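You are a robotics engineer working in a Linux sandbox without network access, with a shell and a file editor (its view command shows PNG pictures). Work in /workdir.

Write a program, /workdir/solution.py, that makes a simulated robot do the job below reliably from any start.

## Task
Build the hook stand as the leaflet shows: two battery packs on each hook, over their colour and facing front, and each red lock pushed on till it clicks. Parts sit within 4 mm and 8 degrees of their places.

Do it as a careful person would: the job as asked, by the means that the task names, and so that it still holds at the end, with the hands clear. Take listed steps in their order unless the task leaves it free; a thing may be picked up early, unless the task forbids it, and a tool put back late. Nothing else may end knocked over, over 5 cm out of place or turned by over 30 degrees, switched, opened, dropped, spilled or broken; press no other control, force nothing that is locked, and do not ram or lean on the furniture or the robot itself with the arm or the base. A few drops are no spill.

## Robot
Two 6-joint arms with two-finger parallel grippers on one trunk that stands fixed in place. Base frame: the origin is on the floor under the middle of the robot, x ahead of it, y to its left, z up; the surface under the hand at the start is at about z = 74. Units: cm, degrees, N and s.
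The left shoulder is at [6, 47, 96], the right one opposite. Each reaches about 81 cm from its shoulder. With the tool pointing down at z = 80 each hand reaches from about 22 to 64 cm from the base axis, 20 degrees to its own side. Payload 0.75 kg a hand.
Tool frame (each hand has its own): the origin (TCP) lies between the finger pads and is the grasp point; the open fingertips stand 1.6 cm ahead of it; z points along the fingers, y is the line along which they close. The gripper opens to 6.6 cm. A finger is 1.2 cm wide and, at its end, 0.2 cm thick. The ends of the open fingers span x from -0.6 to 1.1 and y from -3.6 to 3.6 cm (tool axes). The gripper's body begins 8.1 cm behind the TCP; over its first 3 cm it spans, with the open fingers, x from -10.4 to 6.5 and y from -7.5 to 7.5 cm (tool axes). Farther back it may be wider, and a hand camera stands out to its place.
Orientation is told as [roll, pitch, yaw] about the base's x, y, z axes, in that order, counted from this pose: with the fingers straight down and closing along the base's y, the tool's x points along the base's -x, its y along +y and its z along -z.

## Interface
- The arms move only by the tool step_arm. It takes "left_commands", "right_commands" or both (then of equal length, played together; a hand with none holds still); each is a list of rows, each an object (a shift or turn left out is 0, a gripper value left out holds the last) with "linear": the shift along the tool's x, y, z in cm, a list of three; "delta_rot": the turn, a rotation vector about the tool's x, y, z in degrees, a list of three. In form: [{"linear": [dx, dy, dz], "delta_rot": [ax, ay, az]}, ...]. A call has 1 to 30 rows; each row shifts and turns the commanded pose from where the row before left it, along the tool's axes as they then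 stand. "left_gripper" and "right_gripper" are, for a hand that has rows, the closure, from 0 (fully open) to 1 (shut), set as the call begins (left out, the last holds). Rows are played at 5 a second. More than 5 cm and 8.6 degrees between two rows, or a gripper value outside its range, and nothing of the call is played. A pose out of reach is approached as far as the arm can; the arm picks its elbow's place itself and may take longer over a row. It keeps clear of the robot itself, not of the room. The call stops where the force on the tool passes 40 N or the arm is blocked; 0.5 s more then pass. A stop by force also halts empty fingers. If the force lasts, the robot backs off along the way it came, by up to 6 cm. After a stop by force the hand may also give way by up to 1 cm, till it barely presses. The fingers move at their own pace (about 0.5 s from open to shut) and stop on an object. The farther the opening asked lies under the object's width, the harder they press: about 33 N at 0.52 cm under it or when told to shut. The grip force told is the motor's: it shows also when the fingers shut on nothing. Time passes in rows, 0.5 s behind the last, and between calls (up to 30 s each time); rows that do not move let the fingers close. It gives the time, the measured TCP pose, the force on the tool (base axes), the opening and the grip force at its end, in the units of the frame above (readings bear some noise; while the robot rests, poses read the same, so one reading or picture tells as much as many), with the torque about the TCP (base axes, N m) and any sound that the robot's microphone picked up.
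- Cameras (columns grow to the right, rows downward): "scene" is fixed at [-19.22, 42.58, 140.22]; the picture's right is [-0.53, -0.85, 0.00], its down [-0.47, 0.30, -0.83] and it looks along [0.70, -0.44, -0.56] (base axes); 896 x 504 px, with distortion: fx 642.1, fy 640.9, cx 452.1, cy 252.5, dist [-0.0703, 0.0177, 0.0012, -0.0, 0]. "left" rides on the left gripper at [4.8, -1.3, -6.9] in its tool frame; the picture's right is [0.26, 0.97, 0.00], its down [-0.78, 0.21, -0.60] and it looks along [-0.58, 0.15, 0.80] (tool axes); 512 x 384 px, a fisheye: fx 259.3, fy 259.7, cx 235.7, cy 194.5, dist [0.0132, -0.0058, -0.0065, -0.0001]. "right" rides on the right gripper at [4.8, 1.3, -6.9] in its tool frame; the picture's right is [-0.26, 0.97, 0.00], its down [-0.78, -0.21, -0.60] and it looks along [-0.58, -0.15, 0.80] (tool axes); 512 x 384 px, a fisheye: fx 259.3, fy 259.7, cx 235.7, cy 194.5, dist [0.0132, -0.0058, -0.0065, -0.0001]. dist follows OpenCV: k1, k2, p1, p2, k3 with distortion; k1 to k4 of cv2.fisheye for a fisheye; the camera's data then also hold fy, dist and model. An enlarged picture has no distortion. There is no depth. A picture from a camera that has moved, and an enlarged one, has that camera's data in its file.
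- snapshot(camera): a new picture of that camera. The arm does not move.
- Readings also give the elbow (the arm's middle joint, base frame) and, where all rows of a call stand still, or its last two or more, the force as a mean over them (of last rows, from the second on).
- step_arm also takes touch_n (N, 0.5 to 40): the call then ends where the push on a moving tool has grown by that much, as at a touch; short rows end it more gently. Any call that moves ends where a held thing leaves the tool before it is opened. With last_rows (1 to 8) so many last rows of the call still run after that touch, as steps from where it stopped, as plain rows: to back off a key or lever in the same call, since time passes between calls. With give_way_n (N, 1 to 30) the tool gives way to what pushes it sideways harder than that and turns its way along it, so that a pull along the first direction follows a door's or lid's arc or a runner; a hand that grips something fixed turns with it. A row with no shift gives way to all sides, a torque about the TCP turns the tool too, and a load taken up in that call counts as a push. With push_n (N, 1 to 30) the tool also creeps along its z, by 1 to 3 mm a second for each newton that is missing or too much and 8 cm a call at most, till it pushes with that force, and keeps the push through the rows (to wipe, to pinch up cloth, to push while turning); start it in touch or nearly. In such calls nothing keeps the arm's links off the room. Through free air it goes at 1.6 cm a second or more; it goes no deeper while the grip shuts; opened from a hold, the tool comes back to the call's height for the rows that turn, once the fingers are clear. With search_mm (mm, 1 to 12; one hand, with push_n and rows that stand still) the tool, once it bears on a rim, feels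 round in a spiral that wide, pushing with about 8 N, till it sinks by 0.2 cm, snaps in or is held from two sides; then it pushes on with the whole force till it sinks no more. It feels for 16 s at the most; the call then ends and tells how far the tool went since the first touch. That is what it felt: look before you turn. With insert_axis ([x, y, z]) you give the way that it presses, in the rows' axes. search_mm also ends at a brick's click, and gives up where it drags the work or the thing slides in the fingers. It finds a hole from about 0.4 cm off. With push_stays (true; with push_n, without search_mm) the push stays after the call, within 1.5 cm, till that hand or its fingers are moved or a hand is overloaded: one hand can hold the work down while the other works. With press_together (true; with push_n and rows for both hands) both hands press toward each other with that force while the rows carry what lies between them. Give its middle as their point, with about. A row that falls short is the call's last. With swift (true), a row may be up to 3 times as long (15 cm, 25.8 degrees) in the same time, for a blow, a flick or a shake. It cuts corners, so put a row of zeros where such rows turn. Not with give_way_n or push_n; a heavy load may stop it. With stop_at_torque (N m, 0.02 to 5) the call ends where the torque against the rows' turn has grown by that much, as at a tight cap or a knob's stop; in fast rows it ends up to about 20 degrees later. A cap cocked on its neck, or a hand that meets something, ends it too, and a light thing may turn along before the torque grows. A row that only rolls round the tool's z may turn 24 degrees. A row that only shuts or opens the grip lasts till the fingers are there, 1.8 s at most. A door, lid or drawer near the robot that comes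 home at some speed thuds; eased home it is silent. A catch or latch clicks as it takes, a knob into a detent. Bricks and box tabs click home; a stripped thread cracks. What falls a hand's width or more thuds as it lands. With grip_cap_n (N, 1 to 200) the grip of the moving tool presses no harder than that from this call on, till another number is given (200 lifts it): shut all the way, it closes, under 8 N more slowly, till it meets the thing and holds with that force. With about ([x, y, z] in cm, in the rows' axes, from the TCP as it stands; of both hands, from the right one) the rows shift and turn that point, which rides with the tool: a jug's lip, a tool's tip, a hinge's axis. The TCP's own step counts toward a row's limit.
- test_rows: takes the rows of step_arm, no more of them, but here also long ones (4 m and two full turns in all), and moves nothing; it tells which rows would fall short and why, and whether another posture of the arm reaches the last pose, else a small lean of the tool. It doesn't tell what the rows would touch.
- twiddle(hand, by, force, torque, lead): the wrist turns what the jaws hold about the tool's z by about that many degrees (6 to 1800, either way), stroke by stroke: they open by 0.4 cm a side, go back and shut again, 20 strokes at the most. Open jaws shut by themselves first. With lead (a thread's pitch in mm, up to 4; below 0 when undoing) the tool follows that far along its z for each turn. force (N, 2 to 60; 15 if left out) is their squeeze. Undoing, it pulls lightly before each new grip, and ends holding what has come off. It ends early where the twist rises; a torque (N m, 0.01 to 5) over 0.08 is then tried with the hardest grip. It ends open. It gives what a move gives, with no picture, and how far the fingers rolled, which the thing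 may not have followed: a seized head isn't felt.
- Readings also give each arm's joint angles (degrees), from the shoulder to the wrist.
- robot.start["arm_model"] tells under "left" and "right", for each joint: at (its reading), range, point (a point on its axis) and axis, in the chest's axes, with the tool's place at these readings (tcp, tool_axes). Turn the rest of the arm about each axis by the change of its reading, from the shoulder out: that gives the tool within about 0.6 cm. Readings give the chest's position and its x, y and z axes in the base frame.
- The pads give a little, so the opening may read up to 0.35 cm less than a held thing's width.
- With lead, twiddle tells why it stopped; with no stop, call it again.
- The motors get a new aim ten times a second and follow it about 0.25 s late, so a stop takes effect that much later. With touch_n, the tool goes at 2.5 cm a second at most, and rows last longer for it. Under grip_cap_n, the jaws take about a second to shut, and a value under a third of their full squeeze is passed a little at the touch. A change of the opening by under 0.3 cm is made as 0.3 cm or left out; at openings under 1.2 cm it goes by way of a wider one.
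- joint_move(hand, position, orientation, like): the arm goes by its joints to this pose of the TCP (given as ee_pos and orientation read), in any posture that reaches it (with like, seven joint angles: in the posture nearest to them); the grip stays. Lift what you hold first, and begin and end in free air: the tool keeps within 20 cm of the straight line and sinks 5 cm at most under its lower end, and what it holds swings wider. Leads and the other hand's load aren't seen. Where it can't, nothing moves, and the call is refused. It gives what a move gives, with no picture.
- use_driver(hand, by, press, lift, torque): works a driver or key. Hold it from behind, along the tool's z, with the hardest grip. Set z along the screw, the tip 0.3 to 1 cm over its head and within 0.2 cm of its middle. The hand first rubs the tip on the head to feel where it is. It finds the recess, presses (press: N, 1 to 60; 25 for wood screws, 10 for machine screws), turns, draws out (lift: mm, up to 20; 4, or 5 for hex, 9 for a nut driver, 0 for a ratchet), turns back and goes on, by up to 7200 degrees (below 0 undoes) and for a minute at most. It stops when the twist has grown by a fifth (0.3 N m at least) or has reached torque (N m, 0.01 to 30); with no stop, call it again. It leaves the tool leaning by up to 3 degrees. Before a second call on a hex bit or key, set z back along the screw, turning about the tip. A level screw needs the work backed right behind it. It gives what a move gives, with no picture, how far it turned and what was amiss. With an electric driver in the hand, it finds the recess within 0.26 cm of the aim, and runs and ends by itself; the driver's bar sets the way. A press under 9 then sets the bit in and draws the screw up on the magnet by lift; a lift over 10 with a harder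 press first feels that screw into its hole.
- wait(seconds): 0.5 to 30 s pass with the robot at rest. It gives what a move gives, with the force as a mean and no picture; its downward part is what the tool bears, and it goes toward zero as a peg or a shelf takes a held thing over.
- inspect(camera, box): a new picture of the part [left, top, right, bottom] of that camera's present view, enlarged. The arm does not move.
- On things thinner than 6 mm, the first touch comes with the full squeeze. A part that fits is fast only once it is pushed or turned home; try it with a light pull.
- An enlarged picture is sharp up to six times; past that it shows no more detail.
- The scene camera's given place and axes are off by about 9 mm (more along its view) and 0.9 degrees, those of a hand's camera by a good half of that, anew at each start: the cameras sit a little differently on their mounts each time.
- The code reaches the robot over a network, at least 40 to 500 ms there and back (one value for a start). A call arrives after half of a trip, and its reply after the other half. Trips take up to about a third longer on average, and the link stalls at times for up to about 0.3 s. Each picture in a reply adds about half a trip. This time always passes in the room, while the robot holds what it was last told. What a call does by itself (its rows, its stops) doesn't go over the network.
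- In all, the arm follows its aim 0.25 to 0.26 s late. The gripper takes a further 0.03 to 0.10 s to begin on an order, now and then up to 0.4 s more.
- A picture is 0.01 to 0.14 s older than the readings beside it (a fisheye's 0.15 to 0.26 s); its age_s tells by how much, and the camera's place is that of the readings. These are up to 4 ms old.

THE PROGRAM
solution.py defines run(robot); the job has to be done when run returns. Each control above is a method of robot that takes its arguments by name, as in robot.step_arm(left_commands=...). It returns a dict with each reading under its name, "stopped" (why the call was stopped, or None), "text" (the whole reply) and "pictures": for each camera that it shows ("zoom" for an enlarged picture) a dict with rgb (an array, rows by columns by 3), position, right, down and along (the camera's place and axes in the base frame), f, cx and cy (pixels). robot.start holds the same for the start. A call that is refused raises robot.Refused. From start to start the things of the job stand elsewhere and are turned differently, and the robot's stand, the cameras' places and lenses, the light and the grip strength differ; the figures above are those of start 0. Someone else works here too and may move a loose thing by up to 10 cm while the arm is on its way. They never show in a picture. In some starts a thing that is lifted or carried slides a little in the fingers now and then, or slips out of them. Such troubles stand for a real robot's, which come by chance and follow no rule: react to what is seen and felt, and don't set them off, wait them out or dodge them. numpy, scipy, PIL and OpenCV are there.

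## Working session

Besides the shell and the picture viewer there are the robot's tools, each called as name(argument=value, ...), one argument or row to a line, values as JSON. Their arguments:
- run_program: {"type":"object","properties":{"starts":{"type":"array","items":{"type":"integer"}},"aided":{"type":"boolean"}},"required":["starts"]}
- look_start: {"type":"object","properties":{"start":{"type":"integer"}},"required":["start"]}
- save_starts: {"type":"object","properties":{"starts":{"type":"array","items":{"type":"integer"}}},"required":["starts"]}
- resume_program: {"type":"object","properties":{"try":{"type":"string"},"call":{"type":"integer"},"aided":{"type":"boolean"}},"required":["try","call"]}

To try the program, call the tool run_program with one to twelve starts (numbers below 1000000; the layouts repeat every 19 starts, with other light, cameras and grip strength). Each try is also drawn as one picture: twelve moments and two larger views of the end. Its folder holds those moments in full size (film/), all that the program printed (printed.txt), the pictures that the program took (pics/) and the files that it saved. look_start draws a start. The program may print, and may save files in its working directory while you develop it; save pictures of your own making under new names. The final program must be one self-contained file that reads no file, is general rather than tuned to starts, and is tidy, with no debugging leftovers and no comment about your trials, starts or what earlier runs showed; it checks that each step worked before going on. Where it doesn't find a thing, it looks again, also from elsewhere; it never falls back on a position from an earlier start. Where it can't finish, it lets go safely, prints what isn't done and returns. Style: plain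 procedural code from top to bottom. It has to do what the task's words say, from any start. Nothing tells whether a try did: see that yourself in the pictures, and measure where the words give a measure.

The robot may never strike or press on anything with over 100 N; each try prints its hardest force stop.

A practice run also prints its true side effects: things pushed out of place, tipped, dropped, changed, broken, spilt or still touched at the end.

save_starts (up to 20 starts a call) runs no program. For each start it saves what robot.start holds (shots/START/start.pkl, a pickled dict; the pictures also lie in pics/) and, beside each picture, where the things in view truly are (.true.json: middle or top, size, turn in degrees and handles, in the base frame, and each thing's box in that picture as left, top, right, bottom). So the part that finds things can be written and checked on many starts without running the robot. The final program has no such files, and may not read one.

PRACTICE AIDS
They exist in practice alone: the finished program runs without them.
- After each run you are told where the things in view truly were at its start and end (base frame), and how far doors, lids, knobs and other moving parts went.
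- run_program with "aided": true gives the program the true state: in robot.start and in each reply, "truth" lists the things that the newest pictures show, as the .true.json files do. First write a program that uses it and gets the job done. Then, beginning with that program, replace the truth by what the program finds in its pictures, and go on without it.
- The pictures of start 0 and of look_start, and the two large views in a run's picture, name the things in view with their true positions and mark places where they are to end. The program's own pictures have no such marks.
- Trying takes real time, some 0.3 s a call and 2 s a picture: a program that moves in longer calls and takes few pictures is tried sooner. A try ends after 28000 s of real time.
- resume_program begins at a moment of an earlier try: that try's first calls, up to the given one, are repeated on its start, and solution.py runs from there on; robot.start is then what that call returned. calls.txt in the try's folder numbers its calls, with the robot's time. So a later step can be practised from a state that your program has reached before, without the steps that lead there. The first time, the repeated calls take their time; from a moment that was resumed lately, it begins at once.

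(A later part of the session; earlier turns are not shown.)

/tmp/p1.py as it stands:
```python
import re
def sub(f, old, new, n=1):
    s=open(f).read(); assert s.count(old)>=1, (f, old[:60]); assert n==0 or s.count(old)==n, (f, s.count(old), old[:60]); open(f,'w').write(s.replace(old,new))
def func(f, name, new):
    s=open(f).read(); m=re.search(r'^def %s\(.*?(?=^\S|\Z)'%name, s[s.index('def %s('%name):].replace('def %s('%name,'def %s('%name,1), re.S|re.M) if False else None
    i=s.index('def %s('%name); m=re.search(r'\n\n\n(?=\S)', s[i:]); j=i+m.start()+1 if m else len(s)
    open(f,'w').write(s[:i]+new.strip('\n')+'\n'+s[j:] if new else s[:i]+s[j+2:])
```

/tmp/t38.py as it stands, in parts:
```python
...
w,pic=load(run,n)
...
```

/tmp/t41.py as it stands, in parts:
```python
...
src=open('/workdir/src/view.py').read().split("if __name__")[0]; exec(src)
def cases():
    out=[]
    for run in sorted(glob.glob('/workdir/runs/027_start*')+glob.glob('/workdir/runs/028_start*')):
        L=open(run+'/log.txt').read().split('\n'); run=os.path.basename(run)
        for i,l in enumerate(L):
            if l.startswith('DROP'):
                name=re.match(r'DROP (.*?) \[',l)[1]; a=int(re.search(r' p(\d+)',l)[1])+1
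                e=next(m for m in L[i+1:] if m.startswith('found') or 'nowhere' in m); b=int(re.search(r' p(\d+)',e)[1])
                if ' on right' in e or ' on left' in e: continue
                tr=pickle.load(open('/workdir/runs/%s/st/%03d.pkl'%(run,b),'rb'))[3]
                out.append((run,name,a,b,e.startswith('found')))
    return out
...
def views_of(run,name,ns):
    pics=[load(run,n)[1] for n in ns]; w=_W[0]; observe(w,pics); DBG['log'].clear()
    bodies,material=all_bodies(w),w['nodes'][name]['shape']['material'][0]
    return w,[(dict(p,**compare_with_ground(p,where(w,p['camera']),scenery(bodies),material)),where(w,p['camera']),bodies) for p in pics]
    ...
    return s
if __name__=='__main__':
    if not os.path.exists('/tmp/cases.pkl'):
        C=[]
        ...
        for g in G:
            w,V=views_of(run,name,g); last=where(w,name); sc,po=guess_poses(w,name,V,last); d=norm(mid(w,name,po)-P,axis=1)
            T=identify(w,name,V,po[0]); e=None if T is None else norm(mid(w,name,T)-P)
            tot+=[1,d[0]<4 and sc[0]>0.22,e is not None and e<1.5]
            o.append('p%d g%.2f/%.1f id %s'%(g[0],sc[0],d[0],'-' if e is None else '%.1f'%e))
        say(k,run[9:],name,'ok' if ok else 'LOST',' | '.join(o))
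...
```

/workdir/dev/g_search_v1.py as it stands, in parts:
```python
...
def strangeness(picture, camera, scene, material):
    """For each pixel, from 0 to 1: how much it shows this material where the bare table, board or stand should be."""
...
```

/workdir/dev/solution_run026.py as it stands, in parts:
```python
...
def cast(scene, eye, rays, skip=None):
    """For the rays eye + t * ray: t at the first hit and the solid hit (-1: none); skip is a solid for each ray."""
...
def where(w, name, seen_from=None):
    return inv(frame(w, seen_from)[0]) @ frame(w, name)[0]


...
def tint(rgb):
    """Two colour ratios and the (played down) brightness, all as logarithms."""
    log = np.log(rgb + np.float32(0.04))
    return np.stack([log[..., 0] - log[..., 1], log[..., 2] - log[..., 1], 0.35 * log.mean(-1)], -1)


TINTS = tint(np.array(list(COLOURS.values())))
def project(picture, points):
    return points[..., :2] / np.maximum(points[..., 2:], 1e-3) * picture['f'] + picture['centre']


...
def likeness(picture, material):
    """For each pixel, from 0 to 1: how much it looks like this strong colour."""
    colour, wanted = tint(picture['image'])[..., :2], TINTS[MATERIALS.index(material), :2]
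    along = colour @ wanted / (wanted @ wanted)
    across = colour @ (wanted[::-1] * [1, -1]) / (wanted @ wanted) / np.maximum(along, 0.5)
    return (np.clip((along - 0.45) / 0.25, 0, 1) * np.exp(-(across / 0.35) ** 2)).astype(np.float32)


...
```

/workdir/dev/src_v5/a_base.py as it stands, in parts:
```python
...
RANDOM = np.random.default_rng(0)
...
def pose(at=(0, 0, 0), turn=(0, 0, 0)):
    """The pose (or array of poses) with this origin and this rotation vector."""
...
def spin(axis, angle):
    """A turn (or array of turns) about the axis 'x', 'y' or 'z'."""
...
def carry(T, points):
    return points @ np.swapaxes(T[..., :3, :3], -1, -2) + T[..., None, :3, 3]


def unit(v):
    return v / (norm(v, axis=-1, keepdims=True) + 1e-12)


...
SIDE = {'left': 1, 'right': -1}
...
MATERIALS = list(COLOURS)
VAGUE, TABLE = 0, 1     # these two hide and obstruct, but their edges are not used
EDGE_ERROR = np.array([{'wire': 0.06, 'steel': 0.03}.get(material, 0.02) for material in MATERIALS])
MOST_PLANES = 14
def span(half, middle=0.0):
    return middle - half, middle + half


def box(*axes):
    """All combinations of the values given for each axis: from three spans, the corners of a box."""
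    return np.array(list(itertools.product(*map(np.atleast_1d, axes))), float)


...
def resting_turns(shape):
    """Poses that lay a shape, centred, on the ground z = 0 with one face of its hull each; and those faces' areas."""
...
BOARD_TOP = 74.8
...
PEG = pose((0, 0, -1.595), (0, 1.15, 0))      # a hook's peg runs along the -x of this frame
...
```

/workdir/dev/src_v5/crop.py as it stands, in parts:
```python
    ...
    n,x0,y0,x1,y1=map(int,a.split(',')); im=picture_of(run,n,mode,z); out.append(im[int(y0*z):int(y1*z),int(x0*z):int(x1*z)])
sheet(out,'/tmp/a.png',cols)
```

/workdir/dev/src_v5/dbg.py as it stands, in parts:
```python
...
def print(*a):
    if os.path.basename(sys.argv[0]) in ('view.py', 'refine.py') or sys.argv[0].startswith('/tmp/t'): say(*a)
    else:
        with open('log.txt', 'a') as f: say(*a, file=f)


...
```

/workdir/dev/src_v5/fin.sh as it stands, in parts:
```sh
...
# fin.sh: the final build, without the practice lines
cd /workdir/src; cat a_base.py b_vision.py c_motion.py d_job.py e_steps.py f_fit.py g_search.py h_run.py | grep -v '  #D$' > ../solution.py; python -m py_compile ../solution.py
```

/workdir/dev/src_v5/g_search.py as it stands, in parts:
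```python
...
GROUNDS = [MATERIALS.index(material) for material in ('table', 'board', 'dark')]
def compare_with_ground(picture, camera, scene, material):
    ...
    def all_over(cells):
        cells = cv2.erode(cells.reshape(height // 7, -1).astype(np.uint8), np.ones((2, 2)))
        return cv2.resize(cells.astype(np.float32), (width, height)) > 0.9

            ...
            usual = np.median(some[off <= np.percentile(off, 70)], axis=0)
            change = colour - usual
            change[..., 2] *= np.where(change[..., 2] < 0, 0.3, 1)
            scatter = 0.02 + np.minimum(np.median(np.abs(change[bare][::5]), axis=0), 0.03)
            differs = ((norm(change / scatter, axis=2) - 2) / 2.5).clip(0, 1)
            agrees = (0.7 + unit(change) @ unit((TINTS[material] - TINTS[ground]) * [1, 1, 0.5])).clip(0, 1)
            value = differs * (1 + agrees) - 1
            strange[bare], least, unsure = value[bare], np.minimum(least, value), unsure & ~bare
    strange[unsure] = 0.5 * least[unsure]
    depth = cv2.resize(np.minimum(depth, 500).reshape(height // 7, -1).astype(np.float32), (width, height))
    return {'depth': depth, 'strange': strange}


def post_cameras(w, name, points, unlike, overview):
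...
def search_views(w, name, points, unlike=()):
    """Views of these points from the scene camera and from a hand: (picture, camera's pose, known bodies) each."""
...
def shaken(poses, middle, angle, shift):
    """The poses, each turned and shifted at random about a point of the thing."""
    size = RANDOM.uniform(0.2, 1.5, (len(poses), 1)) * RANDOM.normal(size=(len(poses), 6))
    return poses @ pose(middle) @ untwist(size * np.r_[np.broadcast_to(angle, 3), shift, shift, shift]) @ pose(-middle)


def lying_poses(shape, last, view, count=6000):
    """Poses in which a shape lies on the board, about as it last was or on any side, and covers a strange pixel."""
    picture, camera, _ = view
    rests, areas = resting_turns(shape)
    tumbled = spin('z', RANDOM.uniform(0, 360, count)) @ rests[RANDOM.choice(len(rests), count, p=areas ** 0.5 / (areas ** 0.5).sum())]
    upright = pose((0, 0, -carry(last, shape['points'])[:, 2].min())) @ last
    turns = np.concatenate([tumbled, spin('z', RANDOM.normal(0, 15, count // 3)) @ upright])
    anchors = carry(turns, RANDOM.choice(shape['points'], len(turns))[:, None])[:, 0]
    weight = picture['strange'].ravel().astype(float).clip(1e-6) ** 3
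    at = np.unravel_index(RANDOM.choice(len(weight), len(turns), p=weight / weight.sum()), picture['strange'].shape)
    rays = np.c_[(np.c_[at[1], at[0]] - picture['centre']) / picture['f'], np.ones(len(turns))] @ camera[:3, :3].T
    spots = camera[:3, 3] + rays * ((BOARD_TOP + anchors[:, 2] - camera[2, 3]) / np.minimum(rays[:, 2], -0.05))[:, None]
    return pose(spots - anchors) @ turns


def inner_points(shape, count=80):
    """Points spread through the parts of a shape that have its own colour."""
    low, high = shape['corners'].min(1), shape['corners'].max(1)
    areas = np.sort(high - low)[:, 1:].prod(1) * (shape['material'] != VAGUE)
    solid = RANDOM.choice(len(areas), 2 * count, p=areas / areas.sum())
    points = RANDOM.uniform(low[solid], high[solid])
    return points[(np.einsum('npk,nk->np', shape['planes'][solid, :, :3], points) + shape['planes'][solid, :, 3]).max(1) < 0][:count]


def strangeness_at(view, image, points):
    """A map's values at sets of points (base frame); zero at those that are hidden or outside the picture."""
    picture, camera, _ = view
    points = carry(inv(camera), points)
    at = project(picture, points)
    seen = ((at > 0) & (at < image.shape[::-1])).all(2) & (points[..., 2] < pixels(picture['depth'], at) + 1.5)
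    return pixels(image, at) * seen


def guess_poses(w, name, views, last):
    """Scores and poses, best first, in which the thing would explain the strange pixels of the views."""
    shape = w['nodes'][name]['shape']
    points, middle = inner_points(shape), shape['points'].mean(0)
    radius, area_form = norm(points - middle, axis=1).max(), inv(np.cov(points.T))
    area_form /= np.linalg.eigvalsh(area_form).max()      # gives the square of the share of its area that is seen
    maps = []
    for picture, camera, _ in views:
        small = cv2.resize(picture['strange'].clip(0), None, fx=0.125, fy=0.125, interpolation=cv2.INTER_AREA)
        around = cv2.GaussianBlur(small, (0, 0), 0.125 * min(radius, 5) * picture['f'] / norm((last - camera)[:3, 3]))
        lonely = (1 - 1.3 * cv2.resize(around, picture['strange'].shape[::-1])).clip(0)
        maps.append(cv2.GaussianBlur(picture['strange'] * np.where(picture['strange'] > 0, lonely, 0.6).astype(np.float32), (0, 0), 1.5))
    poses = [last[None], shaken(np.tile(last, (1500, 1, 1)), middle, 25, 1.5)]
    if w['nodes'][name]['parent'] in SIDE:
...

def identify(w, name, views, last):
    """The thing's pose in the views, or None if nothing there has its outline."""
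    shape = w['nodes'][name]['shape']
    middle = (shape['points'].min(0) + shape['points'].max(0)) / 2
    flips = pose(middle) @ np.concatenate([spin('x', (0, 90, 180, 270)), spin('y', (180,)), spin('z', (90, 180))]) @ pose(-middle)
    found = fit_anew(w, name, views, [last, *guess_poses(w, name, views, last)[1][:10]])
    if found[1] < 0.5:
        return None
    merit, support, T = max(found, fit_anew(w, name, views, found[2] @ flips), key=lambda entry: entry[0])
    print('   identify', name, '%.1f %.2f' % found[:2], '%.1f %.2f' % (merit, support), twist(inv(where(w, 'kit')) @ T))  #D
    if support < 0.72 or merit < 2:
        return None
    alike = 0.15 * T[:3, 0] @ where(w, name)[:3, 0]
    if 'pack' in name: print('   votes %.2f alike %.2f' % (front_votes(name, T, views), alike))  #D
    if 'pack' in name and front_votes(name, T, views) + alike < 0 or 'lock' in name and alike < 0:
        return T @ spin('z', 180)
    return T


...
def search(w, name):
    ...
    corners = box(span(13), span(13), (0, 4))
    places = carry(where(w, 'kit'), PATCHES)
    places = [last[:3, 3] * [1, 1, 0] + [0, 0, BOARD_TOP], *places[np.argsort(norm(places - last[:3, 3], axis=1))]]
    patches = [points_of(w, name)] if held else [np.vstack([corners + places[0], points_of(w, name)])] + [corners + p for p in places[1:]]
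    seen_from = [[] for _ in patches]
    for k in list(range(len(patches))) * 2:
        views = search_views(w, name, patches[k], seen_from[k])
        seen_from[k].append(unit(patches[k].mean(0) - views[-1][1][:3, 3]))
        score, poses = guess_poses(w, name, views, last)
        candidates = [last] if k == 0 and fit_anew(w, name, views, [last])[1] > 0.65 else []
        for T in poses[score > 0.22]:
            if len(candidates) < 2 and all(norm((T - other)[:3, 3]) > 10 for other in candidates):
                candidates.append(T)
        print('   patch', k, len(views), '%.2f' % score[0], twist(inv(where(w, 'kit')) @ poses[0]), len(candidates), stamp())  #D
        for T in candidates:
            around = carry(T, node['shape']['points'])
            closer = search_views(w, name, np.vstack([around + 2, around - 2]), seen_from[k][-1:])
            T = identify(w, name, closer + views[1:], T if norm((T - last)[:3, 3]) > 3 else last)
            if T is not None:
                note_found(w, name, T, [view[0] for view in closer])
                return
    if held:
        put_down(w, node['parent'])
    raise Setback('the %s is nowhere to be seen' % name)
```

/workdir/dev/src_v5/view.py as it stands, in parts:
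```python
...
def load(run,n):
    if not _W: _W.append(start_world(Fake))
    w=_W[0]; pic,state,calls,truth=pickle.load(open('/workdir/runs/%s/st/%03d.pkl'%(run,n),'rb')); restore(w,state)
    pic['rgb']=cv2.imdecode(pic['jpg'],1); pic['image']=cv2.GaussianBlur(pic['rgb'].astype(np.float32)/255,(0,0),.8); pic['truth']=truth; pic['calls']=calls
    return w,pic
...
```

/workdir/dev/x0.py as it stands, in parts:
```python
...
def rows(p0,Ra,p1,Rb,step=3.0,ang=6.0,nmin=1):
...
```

```bash
cd /workdir/src; python - <<'E'
exec(open('/tmp/p1.py').read())
f='g_search.py'
sub(f,"""    strange[unsure] = 0.5 * least[unsure]
""","""    strange[unsure] = 0.5 * least[unsure]
    if norm(TINTS[material, :2]) > 0.5:
        other = all_over((expected > TABLE) & (expected != material) & ~np.isin(expected, GROUNDS))
        strange[other] = 1.5 * likeness(picture, MATERIALS[material])[other] - 0.5
""")
func(f,'lying_poses','''
def lying_poses(shape, last, view, image, count=8000):
    """Poses in which a shape lies on the board, about as it last was or on any side, and covers a pixel that the map marks."""
    picture, camera, _ = view
    rests, areas = resting_turns(shape)
    tumbled = spin('z', RANDOM.uniform(0, 360, count)) @ rests[RANDOM.choice(len(rests), count, p=areas ** 0.5 / (areas ** 0.5).sum())]
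    upright = pose((0, 0, -carry(last, shape['points'])[:, 2].min())) @ last
    turns = np.concatenate([tumbled, spin('z', RANDOM.normal(0, 15, count // 4)) @ upright])
    anchors = carry(turns, RANDOM.choice(inner_points(shape), len(turns))[:, None])[:, 0]
    weight = image.ravel().astype(float).clip(1e-6) ** 3
    at = np.unravel_index(RANDOM.choice(len(weight), len(turns), p=weight / weight.sum()), image.shape)
    rays = np.c_[(np.c_[at[1], at[0]] - picture['centre']) / picture['f'], np.ones(len(turns))] @ camera[:3, :3].T
    spots = camera[:3, 3] + rays * ((BOARD_TOP + anchors[:, 2] - camera[2, 3]) / np.minimum(rays[:, 2], -0.05))[:, None]
    return pose(spots - anchors) @ turns
''')
func(f,'inner_points','''
def inner_points(shape, count=80):
    """Points spread through the parts of a shape that have its own colour; wire, which shows best, gets more of them."""
    low, high = shape['corners'].min(1), shape['corners'].max(1)
    areas = np.sort(high - low)[:, 1:].prod(1) * (shape['material'] != VAGUE) * np.where(shape['material'] == WIRE, 7, 1)
    solid = RANDOM.choice(len(areas), 2 * count, p=areas / areas.sum())
    points = RANDOM.uniform(low[solid], high[solid])
    return points[(np.einsum('npk,nk->np', shape['planes'][solid, :, :3], points) + shape['planes'][solid, :, 3]).max(1) < 0][:count]


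def look_alikes(shape):
    """Turns of a shape that leave most of its outline where it is."""
    if WIRE in shape['material']:
        middle, turns = PEG @ pose((-4.2, 0, 0)), spin('z', (0, 180))[:, None] @ spin('x', np.arange(0, 360, 45))
    else:
        middle = pose((shape['points'].min(0) + shape['points'].max(0)) / 2)
        turns = np.concatenate([spin('x', (0, 90, 180, 270)), spin('y', (180,)), spin('z', (90, 180))])
    return middle @ turns.reshape(-1, 4, 4) @ inv(middle)


def telling_pixels(view, patch, size):
    """A view's strangeness within the patch (points in the base frame), played down in blobs well over this size."""
    picture, camera, _ = view
    strange = picture['strange']
    small = cv2.resize(strange.clip(0), None, fx=0.25, fy=0.25, interpolation=cv2.INTER_AREA)
    around = cv2.GaussianBlur(small, (0, 0), 0.25 * size * picture['f'] / norm(patch.mean(0) - camera[:3, 3]))
    lonely = (1 - 1.3 * cv2.resize(around, strange.shape[::-1])).clip(0)
    corners = project(picture, carry(inv(camera), box(*zip(patch.min(0) - 3, patch.max(0) + 3)))).clip(-1e4, 1e4)
    within = cv2.fillConvexPoly(np.zeros_like(strange), cv2.convexHull(corners.astype(np.int32)), 1)
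    return cv2.GaussianBlur(strange * np.where(strange > 0, lonely * within, 0.6).astype(np.float32), (0, 0), 1.2)
''')
func(f,'guess_poses','''
def guess_poses(w, name, views, last, patch):
    """Scores and poses, best first, in which the thing would explain the strange pixels that the views have in a patch."""
    shape, held = w['nodes'][name]['shape'], w['nodes'][name]['parent'] in SIDE
    points, middle = inner_points(shape), shape['points'].mean(0)
    area_form = inv(np.cov(points.T))
    area_form /= np.linalg.eigvalsh(area_form).max()      # gives the square of the share of its area that is seen
    size = 0.9 if WIRE in shape['material'] else min(norm(points - middle, axis=1).max(), 5)
    maps = [telling_pixels(view, patch, size) for view in views]
    poses = [last[None], shaken(np.tile(last, (1500, 1, 1)), middle, 25, 1.5)]
    if held:
        pinch = where(w, w['nodes'][name]['parent']) @ pose((0.35, 0, 1.1))
        slides = pose(RANDOM.normal(size=(4000, 3)) * [0.7, 0, 0.7]) @ spin('y', RANDOM.normal(0, 50, 4000))
        poses.append(pinch @ slides @ inv(pinch) @ last)
    else:
        poses += [lying_poses(shape, last, view, image) for view, image in zip(views, maps)]
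    poses = np.concatenate(poses)
    arms = np.sqrt(np.var(points, axis=0).sum() - np.var(points, axis=0))
    for step in (1.0, 1.0, 0.8, 0.6, 0.5, 0.4, 0.3, 0.2, 0.1):
        score = np.zeros(len(poses))
        for view, image in zip(views, maps):
            covered = np.concatenate([strangeness_at(view, image, carry(some, points)).mean(1) for some in np.array_split(poses, 4)])
            sight = unit((inv(poses) @ view[1])[:, :3, 3])
            score += covered * (((sight @ area_form) * sight).sum(1) + 0.05) ** 0.35
        centres, lowest = carry(poses, middle[None])[:, 0], carry(poses, points)[..., 2].min(1) - BOARD_TOP
        afloat = (lowest - 1).clip(0, 2) * (norm(centres - carry(last, middle[None]), axis=1) > 4) * (not held)
        score -= 0.5 * (-0.9 - lowest).clip(0) + 0.1 * afloat
        order = np.argsort(-score)
        niche = np.round(np.c_[centres / 3, poses[:, :3, :2].reshape(-1, 6) / 0.7])[order]
        best = order[np.sort(np.unique(niche, axis=0, return_index=True)[1])][:150]
        score, kept = score[best], poses[best]
        angles = step * np.minimum(np.degrees(0.5 / arms), 20)
        poses = np.concatenate([kept, shaken(np.repeat(kept, 20, 0), middle, angles, step * 0.6), *(kept[:30, None] @ look_alikes(shape))])
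    return score, kept
''')
sub(f,'''def identify(w, name, views, last):''','''def identify(w, name, views, last, patch):''')
sub(f,'''    shape = w['nodes'][name]['shape']
    middle = (shape['points'].min(0) + shape['points'].max(0)) / 2
    flips = pose(middle) @ np.concatenate([spin('x', (0, 90, 180, 270)), spin('y', (180,)), spin('z', (90, 180))]) @ pose(-middle)
''','')
sub(f,"guess_poses(w, name, views, last)[1][:10]","guess_poses(w, name, views, last, patch)[1][:10]")
sub(f,"found[2] @ flips)","found[2] @ look_alikes(w['nodes'][name]['shape']))")
sub(f,"score, poses = guess_poses(w, name, views, last)","score, poses = guess_poses(w, name, views, last, patches[k])")
sub(f,"""            around = carry(T, node['shape']['points'])
            closer = search_views(w, name, np.vstack([around + 2, around - 2]), seen_from[k][-1:])
            T = identify(w, name, closer + views[1:], T if norm((T - last)[:3, 3]) > 3 else last)
""","""            around = np.vstack([carry(T, node['shape']['points']) + margin for margin in (2, -2)])
            closer = search_views(w, name, around, seen_from[k][-1:])
            T = identify(w, name, closer + views[1:], T if norm((T - last)[:3, 3]) > 3 else last, around)
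""")
sub('a_base.py',"EDGE_ERROR = ","WIRE = MATERIALS.index('wire')\nEDGE_ERROR = ")
s=open('/tmp/t41.py').read()
s=s.replace("sc,po=guess_poses(w,name,V,last);","patch=box(span(13),span(13),(0,4))+[P[0]+5,P[1]-5,74.8]; sc,po=guess_poses(w,name,V,last,patch);").replace("T=identify(w,name,V,po[0]);","T=identify(w,name,V,po[0],np.vstack([carry(po[0],w['nodes'][name]['shape']['points'])+m for m in (2,-2)]));")
s=s.replace("def cases():","LOG=[]\ndef print(*a): LOG.append(a)\ndef cases():").replace("'p%d g%.2f/%.1f id %s'%(g[0],sc[0],d[0],'-' if e is None else '%.1f'%e))","'p%d g%.2f/%.1f id %s %s'%(g[0],sc[0],d[0],'-' if e is None else '%.1f'%e,'(%s)'%LOG[0][3] if LOG else '')); LOG.clear()")
open('/tmp/t41.py','w').write(s)
E
cat > /tmp/b41.sh <<'E'
export OMP_NUM_THREADS=1; cd /tmp; (python /tmp/t41.py $1 0 2 > /tmp/o0 2>&1 &  python /tmp/t41.py $1 1 2 > /tmp/o1 2>&1; wait); cat /tmp/o0 /tmp/o1 | sort -n
E
bash /tmp/b41.sh hook
```

```text
0 1 hook 2 ok p83 g0.47/1.1 id 0.3 (3.3 0.91) | p87 g0.44/1.0 id 0.3 (3.0 0.86) | p89 g0.61/0.8 id - (1.7 0.79)
[17.  9.  3.] 52s
[21.  5.  3.] 66s
1 1 hook 3 ok p134 g0.76/0.9 id 0.3 (3.2 0.89) | p136 g0.97/0.7 id - (1.9 0.70)
5 14 hook 2 LOST p74 g0.35/3.0 id - (1.9 0.84) | p78 g0.39/1.6 id - (1.5 0.86) | p82 g0.22/0.7 id - (1.2 0.86)
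6 14 hook 3 LOST p181 g0.40/7.8 id - (1.6 0.83) | p185 g0.46/7.8 id 7.7 (2.1 0.86) | p191 g0.31/7.7 id - (1.4 0.92)
8 15 hook 2 LOST p74 g0.44/4.1 id - (0.3 0.59) | p76 g0.54/0.8 id - (1.6 0.76) | p78 g0.28/5.0 id - (1.0 0.71)
9 15 hook 3 LOST p161 g0.51/7.7 id -  | p165 g0.48/6.5 id - (1.8 0.77) | p167 g0.68/9.0 id - 
11 16 hook 3 ok p125 g0.52/0.7 id 0.6 (2.2 0.79) | p127 g0.74/0.4 id 0.4 (2.8 0.79)
15 18 hook 2 ok p95 g0.17/1.8 id - (1.8 0.89) | p97 g0.08/5.8 id - 
16 18 hook 3 ok p142 g0.05/5.9 id - (0.6 0.65) | p148 g0.10/5.8 id - (0.3 0.65) | p150 g0.04/14.0 id - (0.6 0.80)
20 2 hook 3 LOST p134 g0.20/11.5 id - (0.6 0.74) | p136 g0.28/19.0 id -  | p140 g0.19/13.2 id - (0.6 0.69)
23 6 hook 2 ok p92 g0.34/1.5 id - (1.5 0.86) | p96 g0.46/0.7 id - (1.1 0.84)
24 6 hook 3 ok p311 g0.17/5.3 id - (0.6 0.70) | p315 g0.20/17.8 id - (0.3 0.73) | p319 g0.55/0.5 id 0.4 (3.3 0.83)
26 8 hook 2 ok p74 g0.27/10.6 id - (0.7 0.74) | p80 g0.42/9.3 id -  | p88 g0.45/8.8 id - (0.2 0.56)
27 8 hook 3 ok p184 g0.18/10.8 id - (1.1 0.67) | p186 g0.21/5.7 id - (0.5 0.72) | p188 g0.20/7.2 id - (1.0 0.68)
```

```bash
cat > /tmp/t43.py <<'E'
import sys
exec(open('/tmp/t41.py').read().split("if __name__=='__main__':\n    if not")[0])
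C=pickle.load(open('/tmp/cases.pkl','rb')); rows=[]
for arg in sys.argv[1:]:
    k,g=map(int,arg.split(':')); run,name,P,t,G,ok=C[k]; w,V=views_of(run,name,G[g]); ims=[]
    patch=box(span(13),span(13),(0,4))+[P[0]+5,P[1]-5,74.8]; sc,po=guess_poses(w,name,V,where(w,name),patch)
    for v in V[:2]:
        pic,cam,_=v; at=project(pic,carry(inv(cam),P[None]))[0]; st=telling_pixels(v,patch,0.9)
        r=8*pic['f']/norm(P-cam[:3,3]); M=np.array([[100/r,0,100-at[0]*100/r],[0,100/r,100-at[1]*100/r]])
        im=cv2.warpAffine((255*(pic['rgb']/255.)**.7).astype(np.uint8),M,(200,200)); cv2.putText(im,arg,(3,14),0,.5,(255,255,0))
        m=np.ascontiguousarray(np.dstack([cv2.warpAffine((127+127*st).astype(np.uint8),M,(200,200))]*3))
        for q in project(pic,carry(inv(cam)@po[0],w['nodes'][name]['shape']['points'][::4]))@M[:,:2].T+M[:,2]: cv2.circle(m,(int(np.clip(q[0],-9,2000)),int(np.clip(q[1],-9,2000))),0,(0,255,0),-1)
        ims+=[im,m]
    rows.append(np.hstack(ims))
rows+=[rows[0]*0]*(len(rows)%2)
cv2.imwrite('/tmp/a.png',np.vstack([np.hstack(rows[k:k+2]) for k in range(0,len(rows),2)])[...,::-1])
E
cd /tmp; OMP_NUM_THREADS=1 python /tmp/t43.py 15:0 15:1 16:0 16:1 24:0 27:0 20:0 5:0
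```

```text
(no output)
```

View /tmp/a.png

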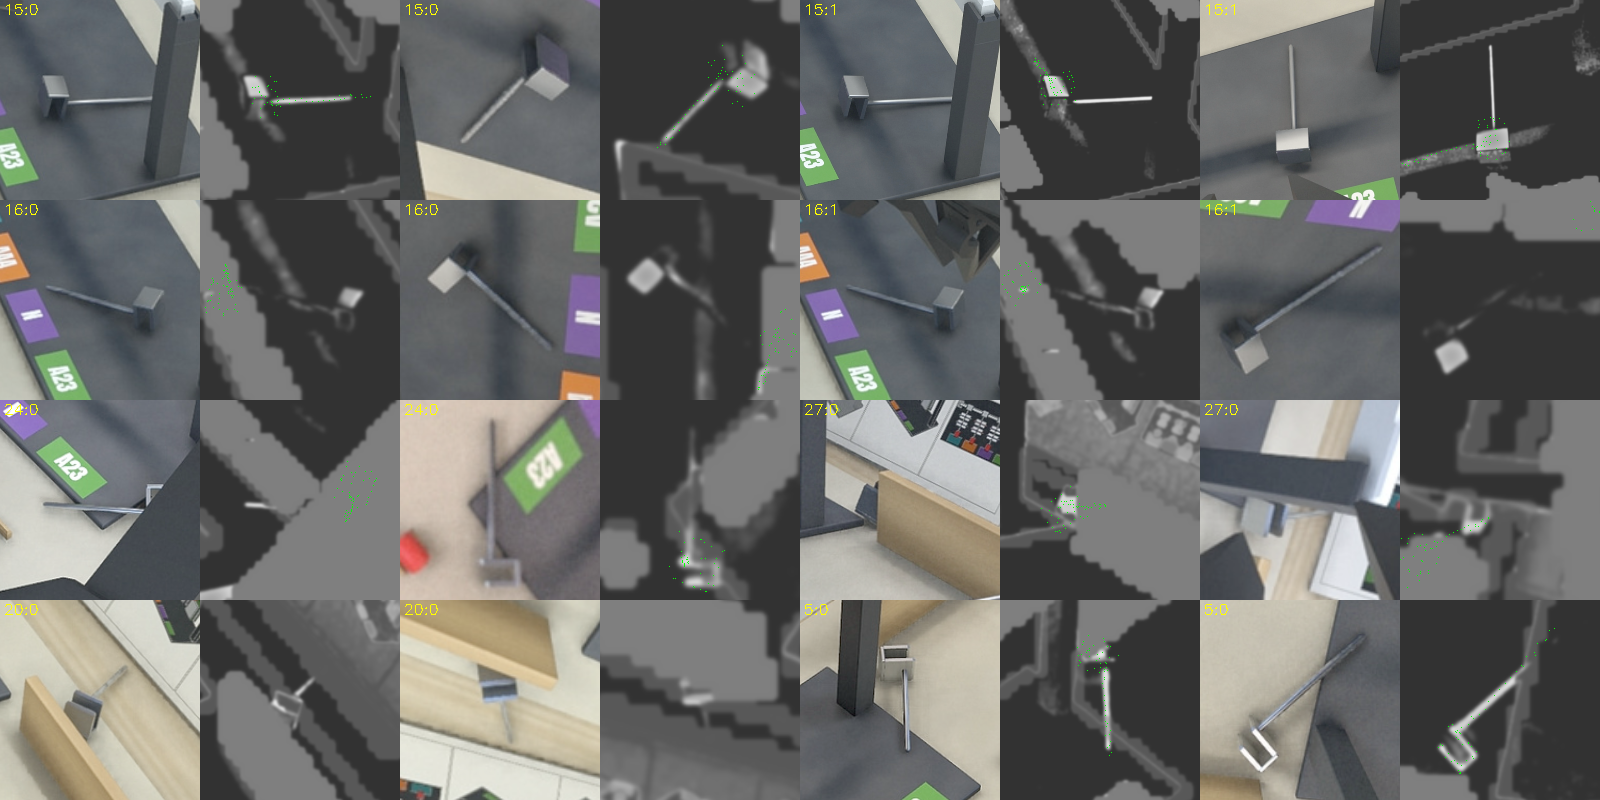

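```bash
cd /workdir/src; python - <<'E'
exec(open('/tmp/p1.py').read())
f='g_search.py'
func(f,'compare_with_ground','''
def fine_detail(picture, distance):
    """For each pixel: how much it differs from what surrounds it within a centimetre or so, at this distance."""
    around = cv2.medianBlur((255 * picture['image'] + 0.5).astype(np.uint8), 2 * int(np.clip(0.7 * picture['f'] / distance, 3, 20)) + 1)
    return cv2.GaussianBlur(norm((tint(picture['image']) - tint(around / np.float32(255))) * np.float32([1, 1, 3]), axis=2), (0, 0), 1.2)


def compare_with_ground(picture, camera, scene, material):
    """Two maps of a picture: the depth of the known things, and each pixel's strangeness.

    That is 1 where the pixel shows this material instead of the ground, -1 where it shows the ground, else about 0.
    Steel mirrors the ground, so for steel any fine detail counts too.
    """
    height, width = picture['image'].shape[:2]
    grid = box(np.linspace(3, height - 4, height // 7), np.linspace(3, width - 4, width // 7))[:, ::-1]
    depth, hit = cast(scene, camera[:3, 3], np.c_[(grid - picture['centre']) / picture['f'], np.ones(len(grid))] @ camera[:3, :3].T)
    depth = cv2.resize(np.minimum(depth, 500).reshape(height // 7, -1).astype(np.float32), (width, height))

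    def all_over(cells):
        cells = cv2.erode(cells.reshape(height // 7, -1).astype(np.uint8), np.ones((2, 2)))
        return cv2.resize(cells.astype(np.float32), (width, height)) > 0.9

    expected = np.where(hit < 0, VAGUE, scene['material'][hit])
    colour, strange = tint(cv2.GaussianBlur(picture['image'], (0, 0), 1.0)), np.zeros((height, width), np.float32)
    unsure = all_over(np.isin(expected, [VAGUE, *GROUNDS]) & np.isin(scene['owner'][hit], ('kit', 'stand')))
    least = np.ones((height, width), np.float32)
    for ground in GROUNDS:
        bare = all_over(expected == ground)
        if bare.sum() > 1500:
            some = colour[bare][::5]
            off = norm(some - TINTS[ground], axis=1)
            usual = np.median(some[off <= np.percentile(off, 70)], axis=0)
            change = colour - usual
            change[..., 2] *= np.where(change[..., 2] < 0, 0.3, 1)
            scatter = 0.02 + np.minimum(np.median(np.abs(change[bare][::5]), axis=0), 0.03)
            differs = ((norm(change / scatter, axis=2) - 2) / 2.5).clip(0, 1)
            agrees = (0.7 + unit(change) @ unit((TINTS[material] - TINTS[ground]) * [1, 1, 0.5])).clip(0, 1)
            value = differs * (1 + agrees) - 1
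            if MATERIALS[material] == 'steel':
                detail = fine_detail(picture, np.median(depth[bare]))
                value = np.maximum(value, (detail / (0.012 + np.median(detail[bare])) - 2.3).clip(-1, 1))
            strange[bare], least, unsure = value[bare], np.minimum(least, value), unsure & ~bare
    strange[unsure] = 0.5 * least[unsure]
    if norm(TINTS[material, :2]) > 0.5:
        other = all_over((expected > TABLE) & ~np.isin(expected, [material, *GROUNDS]))
        strange[other] = 1.5 * likeness(picture, MATERIALS[material])[other] - 0.5
    return {'depth': depth, 'strange': strange}
''')
E
cd /tmp; OMP_NUM_THREADS=1 python /tmp/t43.py 15:0 15:1 16:0 16:1 24:0 27:0 20:0 5:0; bash /tmp/b41.sh hook
```

```text
0 1 hook 2 ok p83 g0.48/0.6 id 0.3 (3.4 0.89) | p87 g0.60/1.3 id 0.3 (3.0 0.84) | p89 g0.69/0.6 id 0.4 (2.3 0.77)
[17.  9.  6.] 49s
[21. 12. 11.] 61s
1 1 hook 3 ok p134 g0.61/0.6 id 0.3 (3.2 0.89) | p136 g0.78/0.5 id - (2.4 0.70)
5 14 hook 2 LOST p74 g0.49/0.5 id 0.2 (2.9 0.85) | p78 g0.54/0.8 id 1.2 (2.6 0.79) | p82 g0.29/5.4 id - (1.6 0.78)
6 14 hook 3 LOST p181 g0.47/0.7 id 0.2 (2.1 0.79) | p185 g0.47/7.7 id 7.7 (3.1 0.86) | p191 g0.38/7.9 id - (1.8 0.85)
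8 15 hook 2 LOST p74 g0.59/5.1 id - (0.3 0.58) | p76 g0.55/0.5 id 0.3 (2.2 0.77) | p78 g0.36/0.7 id 0.9 (2.5 0.84)
9 15 hook 3 LOST p161 g0.64/8.5 id - (0.0 0.50) | p165 g0.44/6.8 id - (1.2 0.70) | p167 g0.52/5.2 id - (1.5 0.69)
11 16 hook 3 ok p125 g0.56/0.7 id 0.4 (3.0 0.84) | p127 g0.56/0.4 id 0.4 (3.7 0.80)
15 18 hook 2 ok p95 g0.56/1.5 id 0.7 (2.9 0.87) | p97 g0.69/0.9 id - (2.6 0.71)
16 18 hook 3 ok p142 g0.67/0.6 id 0.7 (2.5 0.79) | p148 g0.66/0.8 id 0.9 (2.8 0.80) | p150 g0.46/0.7 id 0.6 (2.3 0.80)
20 2 hook 3 LOST p134 g0.51/5.2 id - (0.5 0.73) | p136 g0.41/9.0 id - (0.3 0.54) | p140 g0.45/5.4 id - (1.4 0.82)
23 6 hook 2 ok p92 g0.55/3.7 id - (2.0 0.77) | p96 g0.56/7.2 id - (0.7 0.70)
24 6 hook 3 ok p311 g0.43/0.3 id 0.5 (2.4 0.83) | p315 g0.52/0.8 id - (1.0 0.65) | p319 g0.53/0.7 id 0.4 (3.8 0.83)
26 8 hook 2 ok p74 g0.48/8.4 id 6.6 (2.3 0.77) | p80 g0.41/10.8 id - (0.5 0.63) | p88 g0.49/8.4 id - 
27 8 hook 3 ok p184 g0.40/8.4 id - (0.7 0.68) | p186 g0.36/9.1 id - (0.5 0.61) | p188 g0.44/8.5 id - (1.0 0.68)
```

View /tmp/a.png

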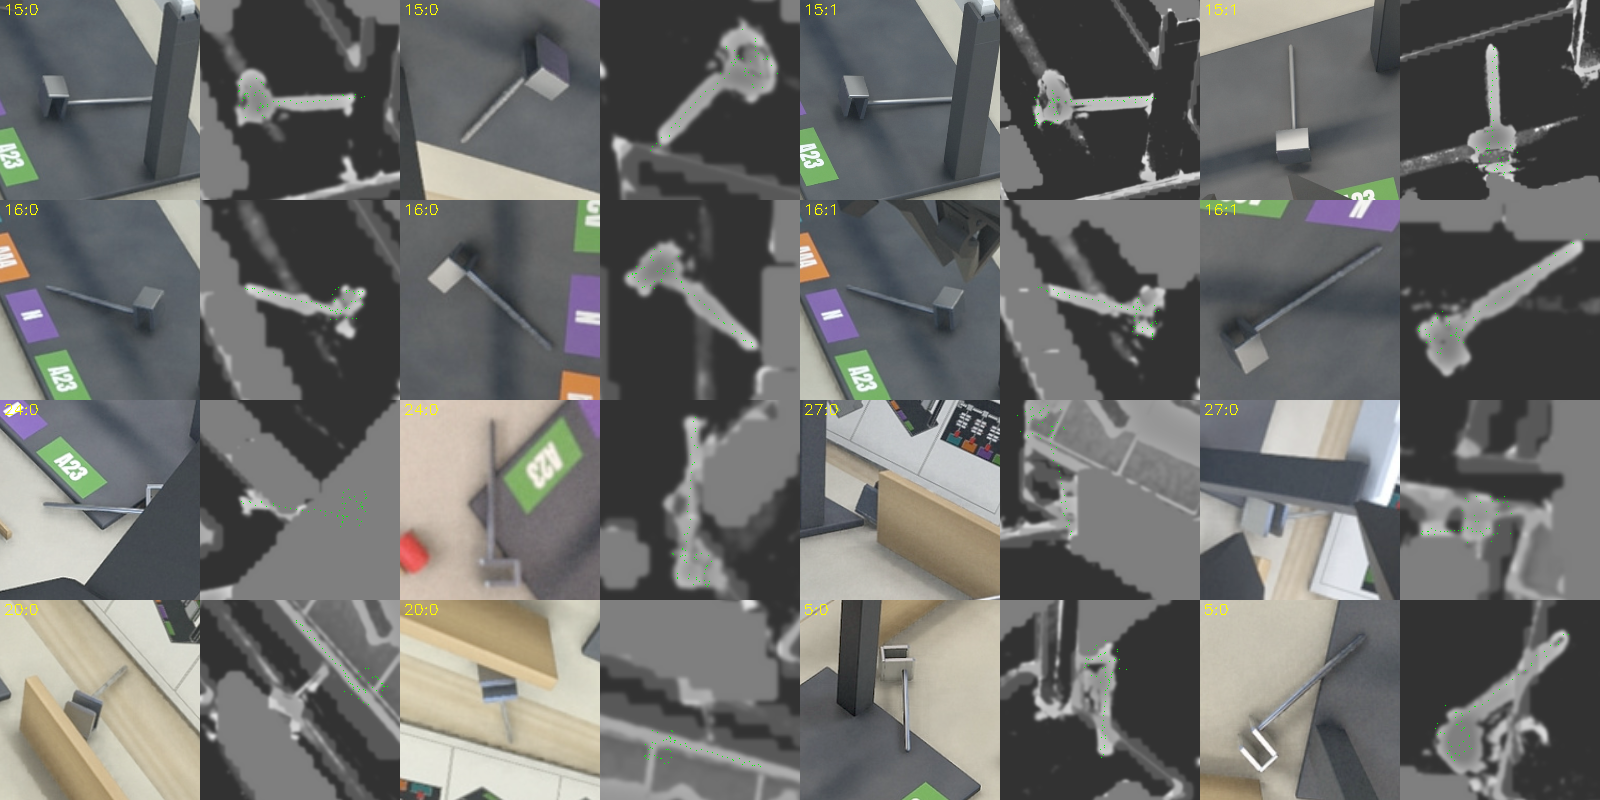

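```bash
cd /workdir/src; python - <<'E'
exec(open('/tmp/p1.py').read())
f='g_search.py'
func(f,'fine_detail','''
def fine_detail(picture, distance, bare):
    """From -1 to 1: how much each pixel well inside a bare area stands out from the centimetre or so around it."""
    size = 2 * int(np.clip(0.7 * picture['f'] / distance, 3, 20)) + 1
    around = cv2.medianBlur((255 * picture['image'] + 0.5).astype(np.uint8), size) / np.float32(255)
    detail = cv2.GaussianBlur(norm((tint(picture['image']) - tint(around)) * np.float32([1, 1, 3]), axis=2), (0, 0), 1.2)
    faint = np.maximum(0.012 + np.median(detail[bare]), 0.2 * cv2.dilate(detail, np.ones((size, size))))
    return np.where(cv2.erode(bare.astype(np.uint8), np.ones((7, 7))), detail / faint - 2.3, -1).clip(-1, 1)
''')
sub(f,"""            if MATERIALS[material] == 'steel':
                detail = fine_detail(picture, np.median(depth[bare]))
                value = np.maximum(value, (detail / (0.012 + np.median(detail[bare])) - 2.3).clip(-1, 1))
""","""            if MATERIALS[material] == 'steel':
                value = np.maximum(value, fine_detail(picture, np.median(depth[bare]), bare))
""")
E
bash /tmp/b41.sh hook;  bash /tmp/b41.sh lock
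```

```text
0 1 hook 2 ok p83 g0.50/1.3 id 0.3 (3.3 0.90) | p87 g0.48/0.3 id 0.3 (3.0 0.84) | p89 g0.70/0.9 id - (1.7 0.66)
[17. 11.  6.] 53s
[21. 10.  5.] 64s
1 1 hook 3 ok p134 g0.71/0.6 id 0.3 (3.2 0.89) | p136 g0.86/0.5 id - (2.3 0.69)
5 14 hook 2 LOST p74 g0.50/0.4 id 0.1 (2.3 0.85) | p78 g0.48/0.2 id 1.2 (2.1 0.79) | p82 g0.21/2.0 id - (0.3 0.58)
6 14 hook 3 LOST p181 g0.39/7.6 id - (1.7 0.84) | p185 g0.61/7.6 id 7.7 (2.4 0.85) | p191 g0.34/8.3 id - (1.7 0.95)
8 15 hook 2 LOST p74 g0.43/2.6 id - (0.2 0.54) | p76 g0.53/1.0 id - (1.7 0.76) | p78 g0.29/3.6 id - (1.7 0.81)
9 15 hook 3 LOST p161 g0.53/7.6 id - (0.2 0.54) | p165 g0.47/4.6 id - (1.3 0.68) | p167 g0.61/9.7 id - (1.0 0.68)
11 16 hook 3 ok p125 g0.62/0.4 id 0.6 (2.3 0.80) | p127 g0.70/0.5 id 0.4 (3.0 0.80)
15 18 hook 2 ok p95 g0.53/1.6 id 0.7 (2.7 0.88) | p97 g0.40/1.2 id - (1.7 0.72)
16 18 hook 3 ok p142 g0.59/1.6 id 0.7 (2.4 0.85) | p148 g0.59/1.2 id 0.5 (2.2 0.83) | p150 g0.24/0.7 id - (1.8 0.83)
20 2 hook 3 LOST p134 g0.17/16.6 id - (0.1 0.52) | p136 g0.24/10.6 id - (1.4 0.63) | p140 g0.18/14.1 id - 
23 6 hook 2 ok p92 g0.32/1.9 id - (1.4 0.87) | p96 g0.34/0.4 id - (1.2 0.83)
24 6 hook 3 ok p311 g0.16/0.8 id - (1.8 0.82) | p315 g0.19/17.2 id - (0.3 0.57) | p319 g0.52/0.6 id 0.4 (3.2 0.82)
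26 8 hook 2 ok p74 g0.25/8.4 id - (1.0 0.66) | p80 g0.40/12.1 id - (0.0 0.51) | p88 g0.42/8.1 id - 
27 8 hook 3 ok p184 g0.21/3.0 id - (0.8 0.79) | p186 g0.21/2.6 id -  | p188 g0.23/1.8 id - (1.5 0.91)
[14. 14. 11.] 31s
[20. 19. 15.] 42s
2 1 lock 1 ok p182 g1.05/0.4 id 0.2 (2.7 0.98) | p184 g1.13/0.5 id 0.3 (3.5 0.99)
3 1 lock 2 ok 
4 1 lock 3 ok p282 g1.08/0.4 id 0.2 (2.2 0.98) | p284 g1.12/0.8 id 0.3 (4.5 0.99)
7 14 lock 1 ok p291 g1.05/0.3 id 0.2 (2.7 0.99) | p293 g1.06/0.9 id 0.2 (4.2 0.99)
10 15 lock 1 ok p245 g0.55/0.4 id - (0.7 0.78) | p247 g1.17/0.3 id 0.3 (2.6 0.95)
12 16 lock 1 ok p164 g1.18/0.4 id 0.4 (2.8 0.99) | p166 g1.00/0.6 id 0.5 (3.5 0.99)
13 16 lock 2 ok p212 g0.57/0.6 id - (1.6 0.98) | p214 g1.20/0.3 id 0.4 (4.6 0.99)
14 16 lock 3 LOST p251 g0.60/0.7 id 0.5 (2.7 0.99) | p253 g0.20/0.7 id - (1.2 0.99) | p255 g0.65/0.5 id 0.3 (2.2 0.84)
17 18 lock 1 ok p245 g0.51/0.7 id - (1.7 0.98) | p247 g1.17/0.4 id 0.4 (4.3 0.99)
18 18 lock 2 ok p284 g1.12/0.6 id 0.6 (2.8 0.98) | p286 g0.67/0.7 id 0.6 (3.2 0.99)
19 18 lock 3 ok p332 g1.15/0.7 id 0.7 (2.6 0.94) | p334 g1.12/0.7 id 0.7 (4.6 0.99)
21 2 lock 1 ok p230 g1.07/0.7 id 0.6 (2.6 0.94) | p232 g0.70/0.5 id 0.6 (3.0 0.98)
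22 2 lock 2 ok p278 g1.01/0.6 id - (1.7 0.79) | p280 g1.10/0.5 id - (1.7 0.72) | p282 g0.93/0.6 id - (1.0 0.68)
25 6 lock 3 ok p460 g1.09/0.8 id - (1.4 0.91) | p462 g1.21/0.5 id 0.3 (4.0 0.99)
28 8 lock 1 ok p306 g0.83/1.4 id 1.1 (2.0 0.96) | p308 g1.10/1.3 id 1.3 (3.8 0.96)
29 8 lock 2 ok p362 g0.99/1.0 id 0.9 (2.9 0.99) | p364 g1.14/1.0 id 0.9 (4.4 0.98)
30 8 lock 3 ok p401 g0.97/1.0 id 0.9 (2.8 0.99) | p403 g1.09/1.0 id 1.0 (4.2 0.97)
```

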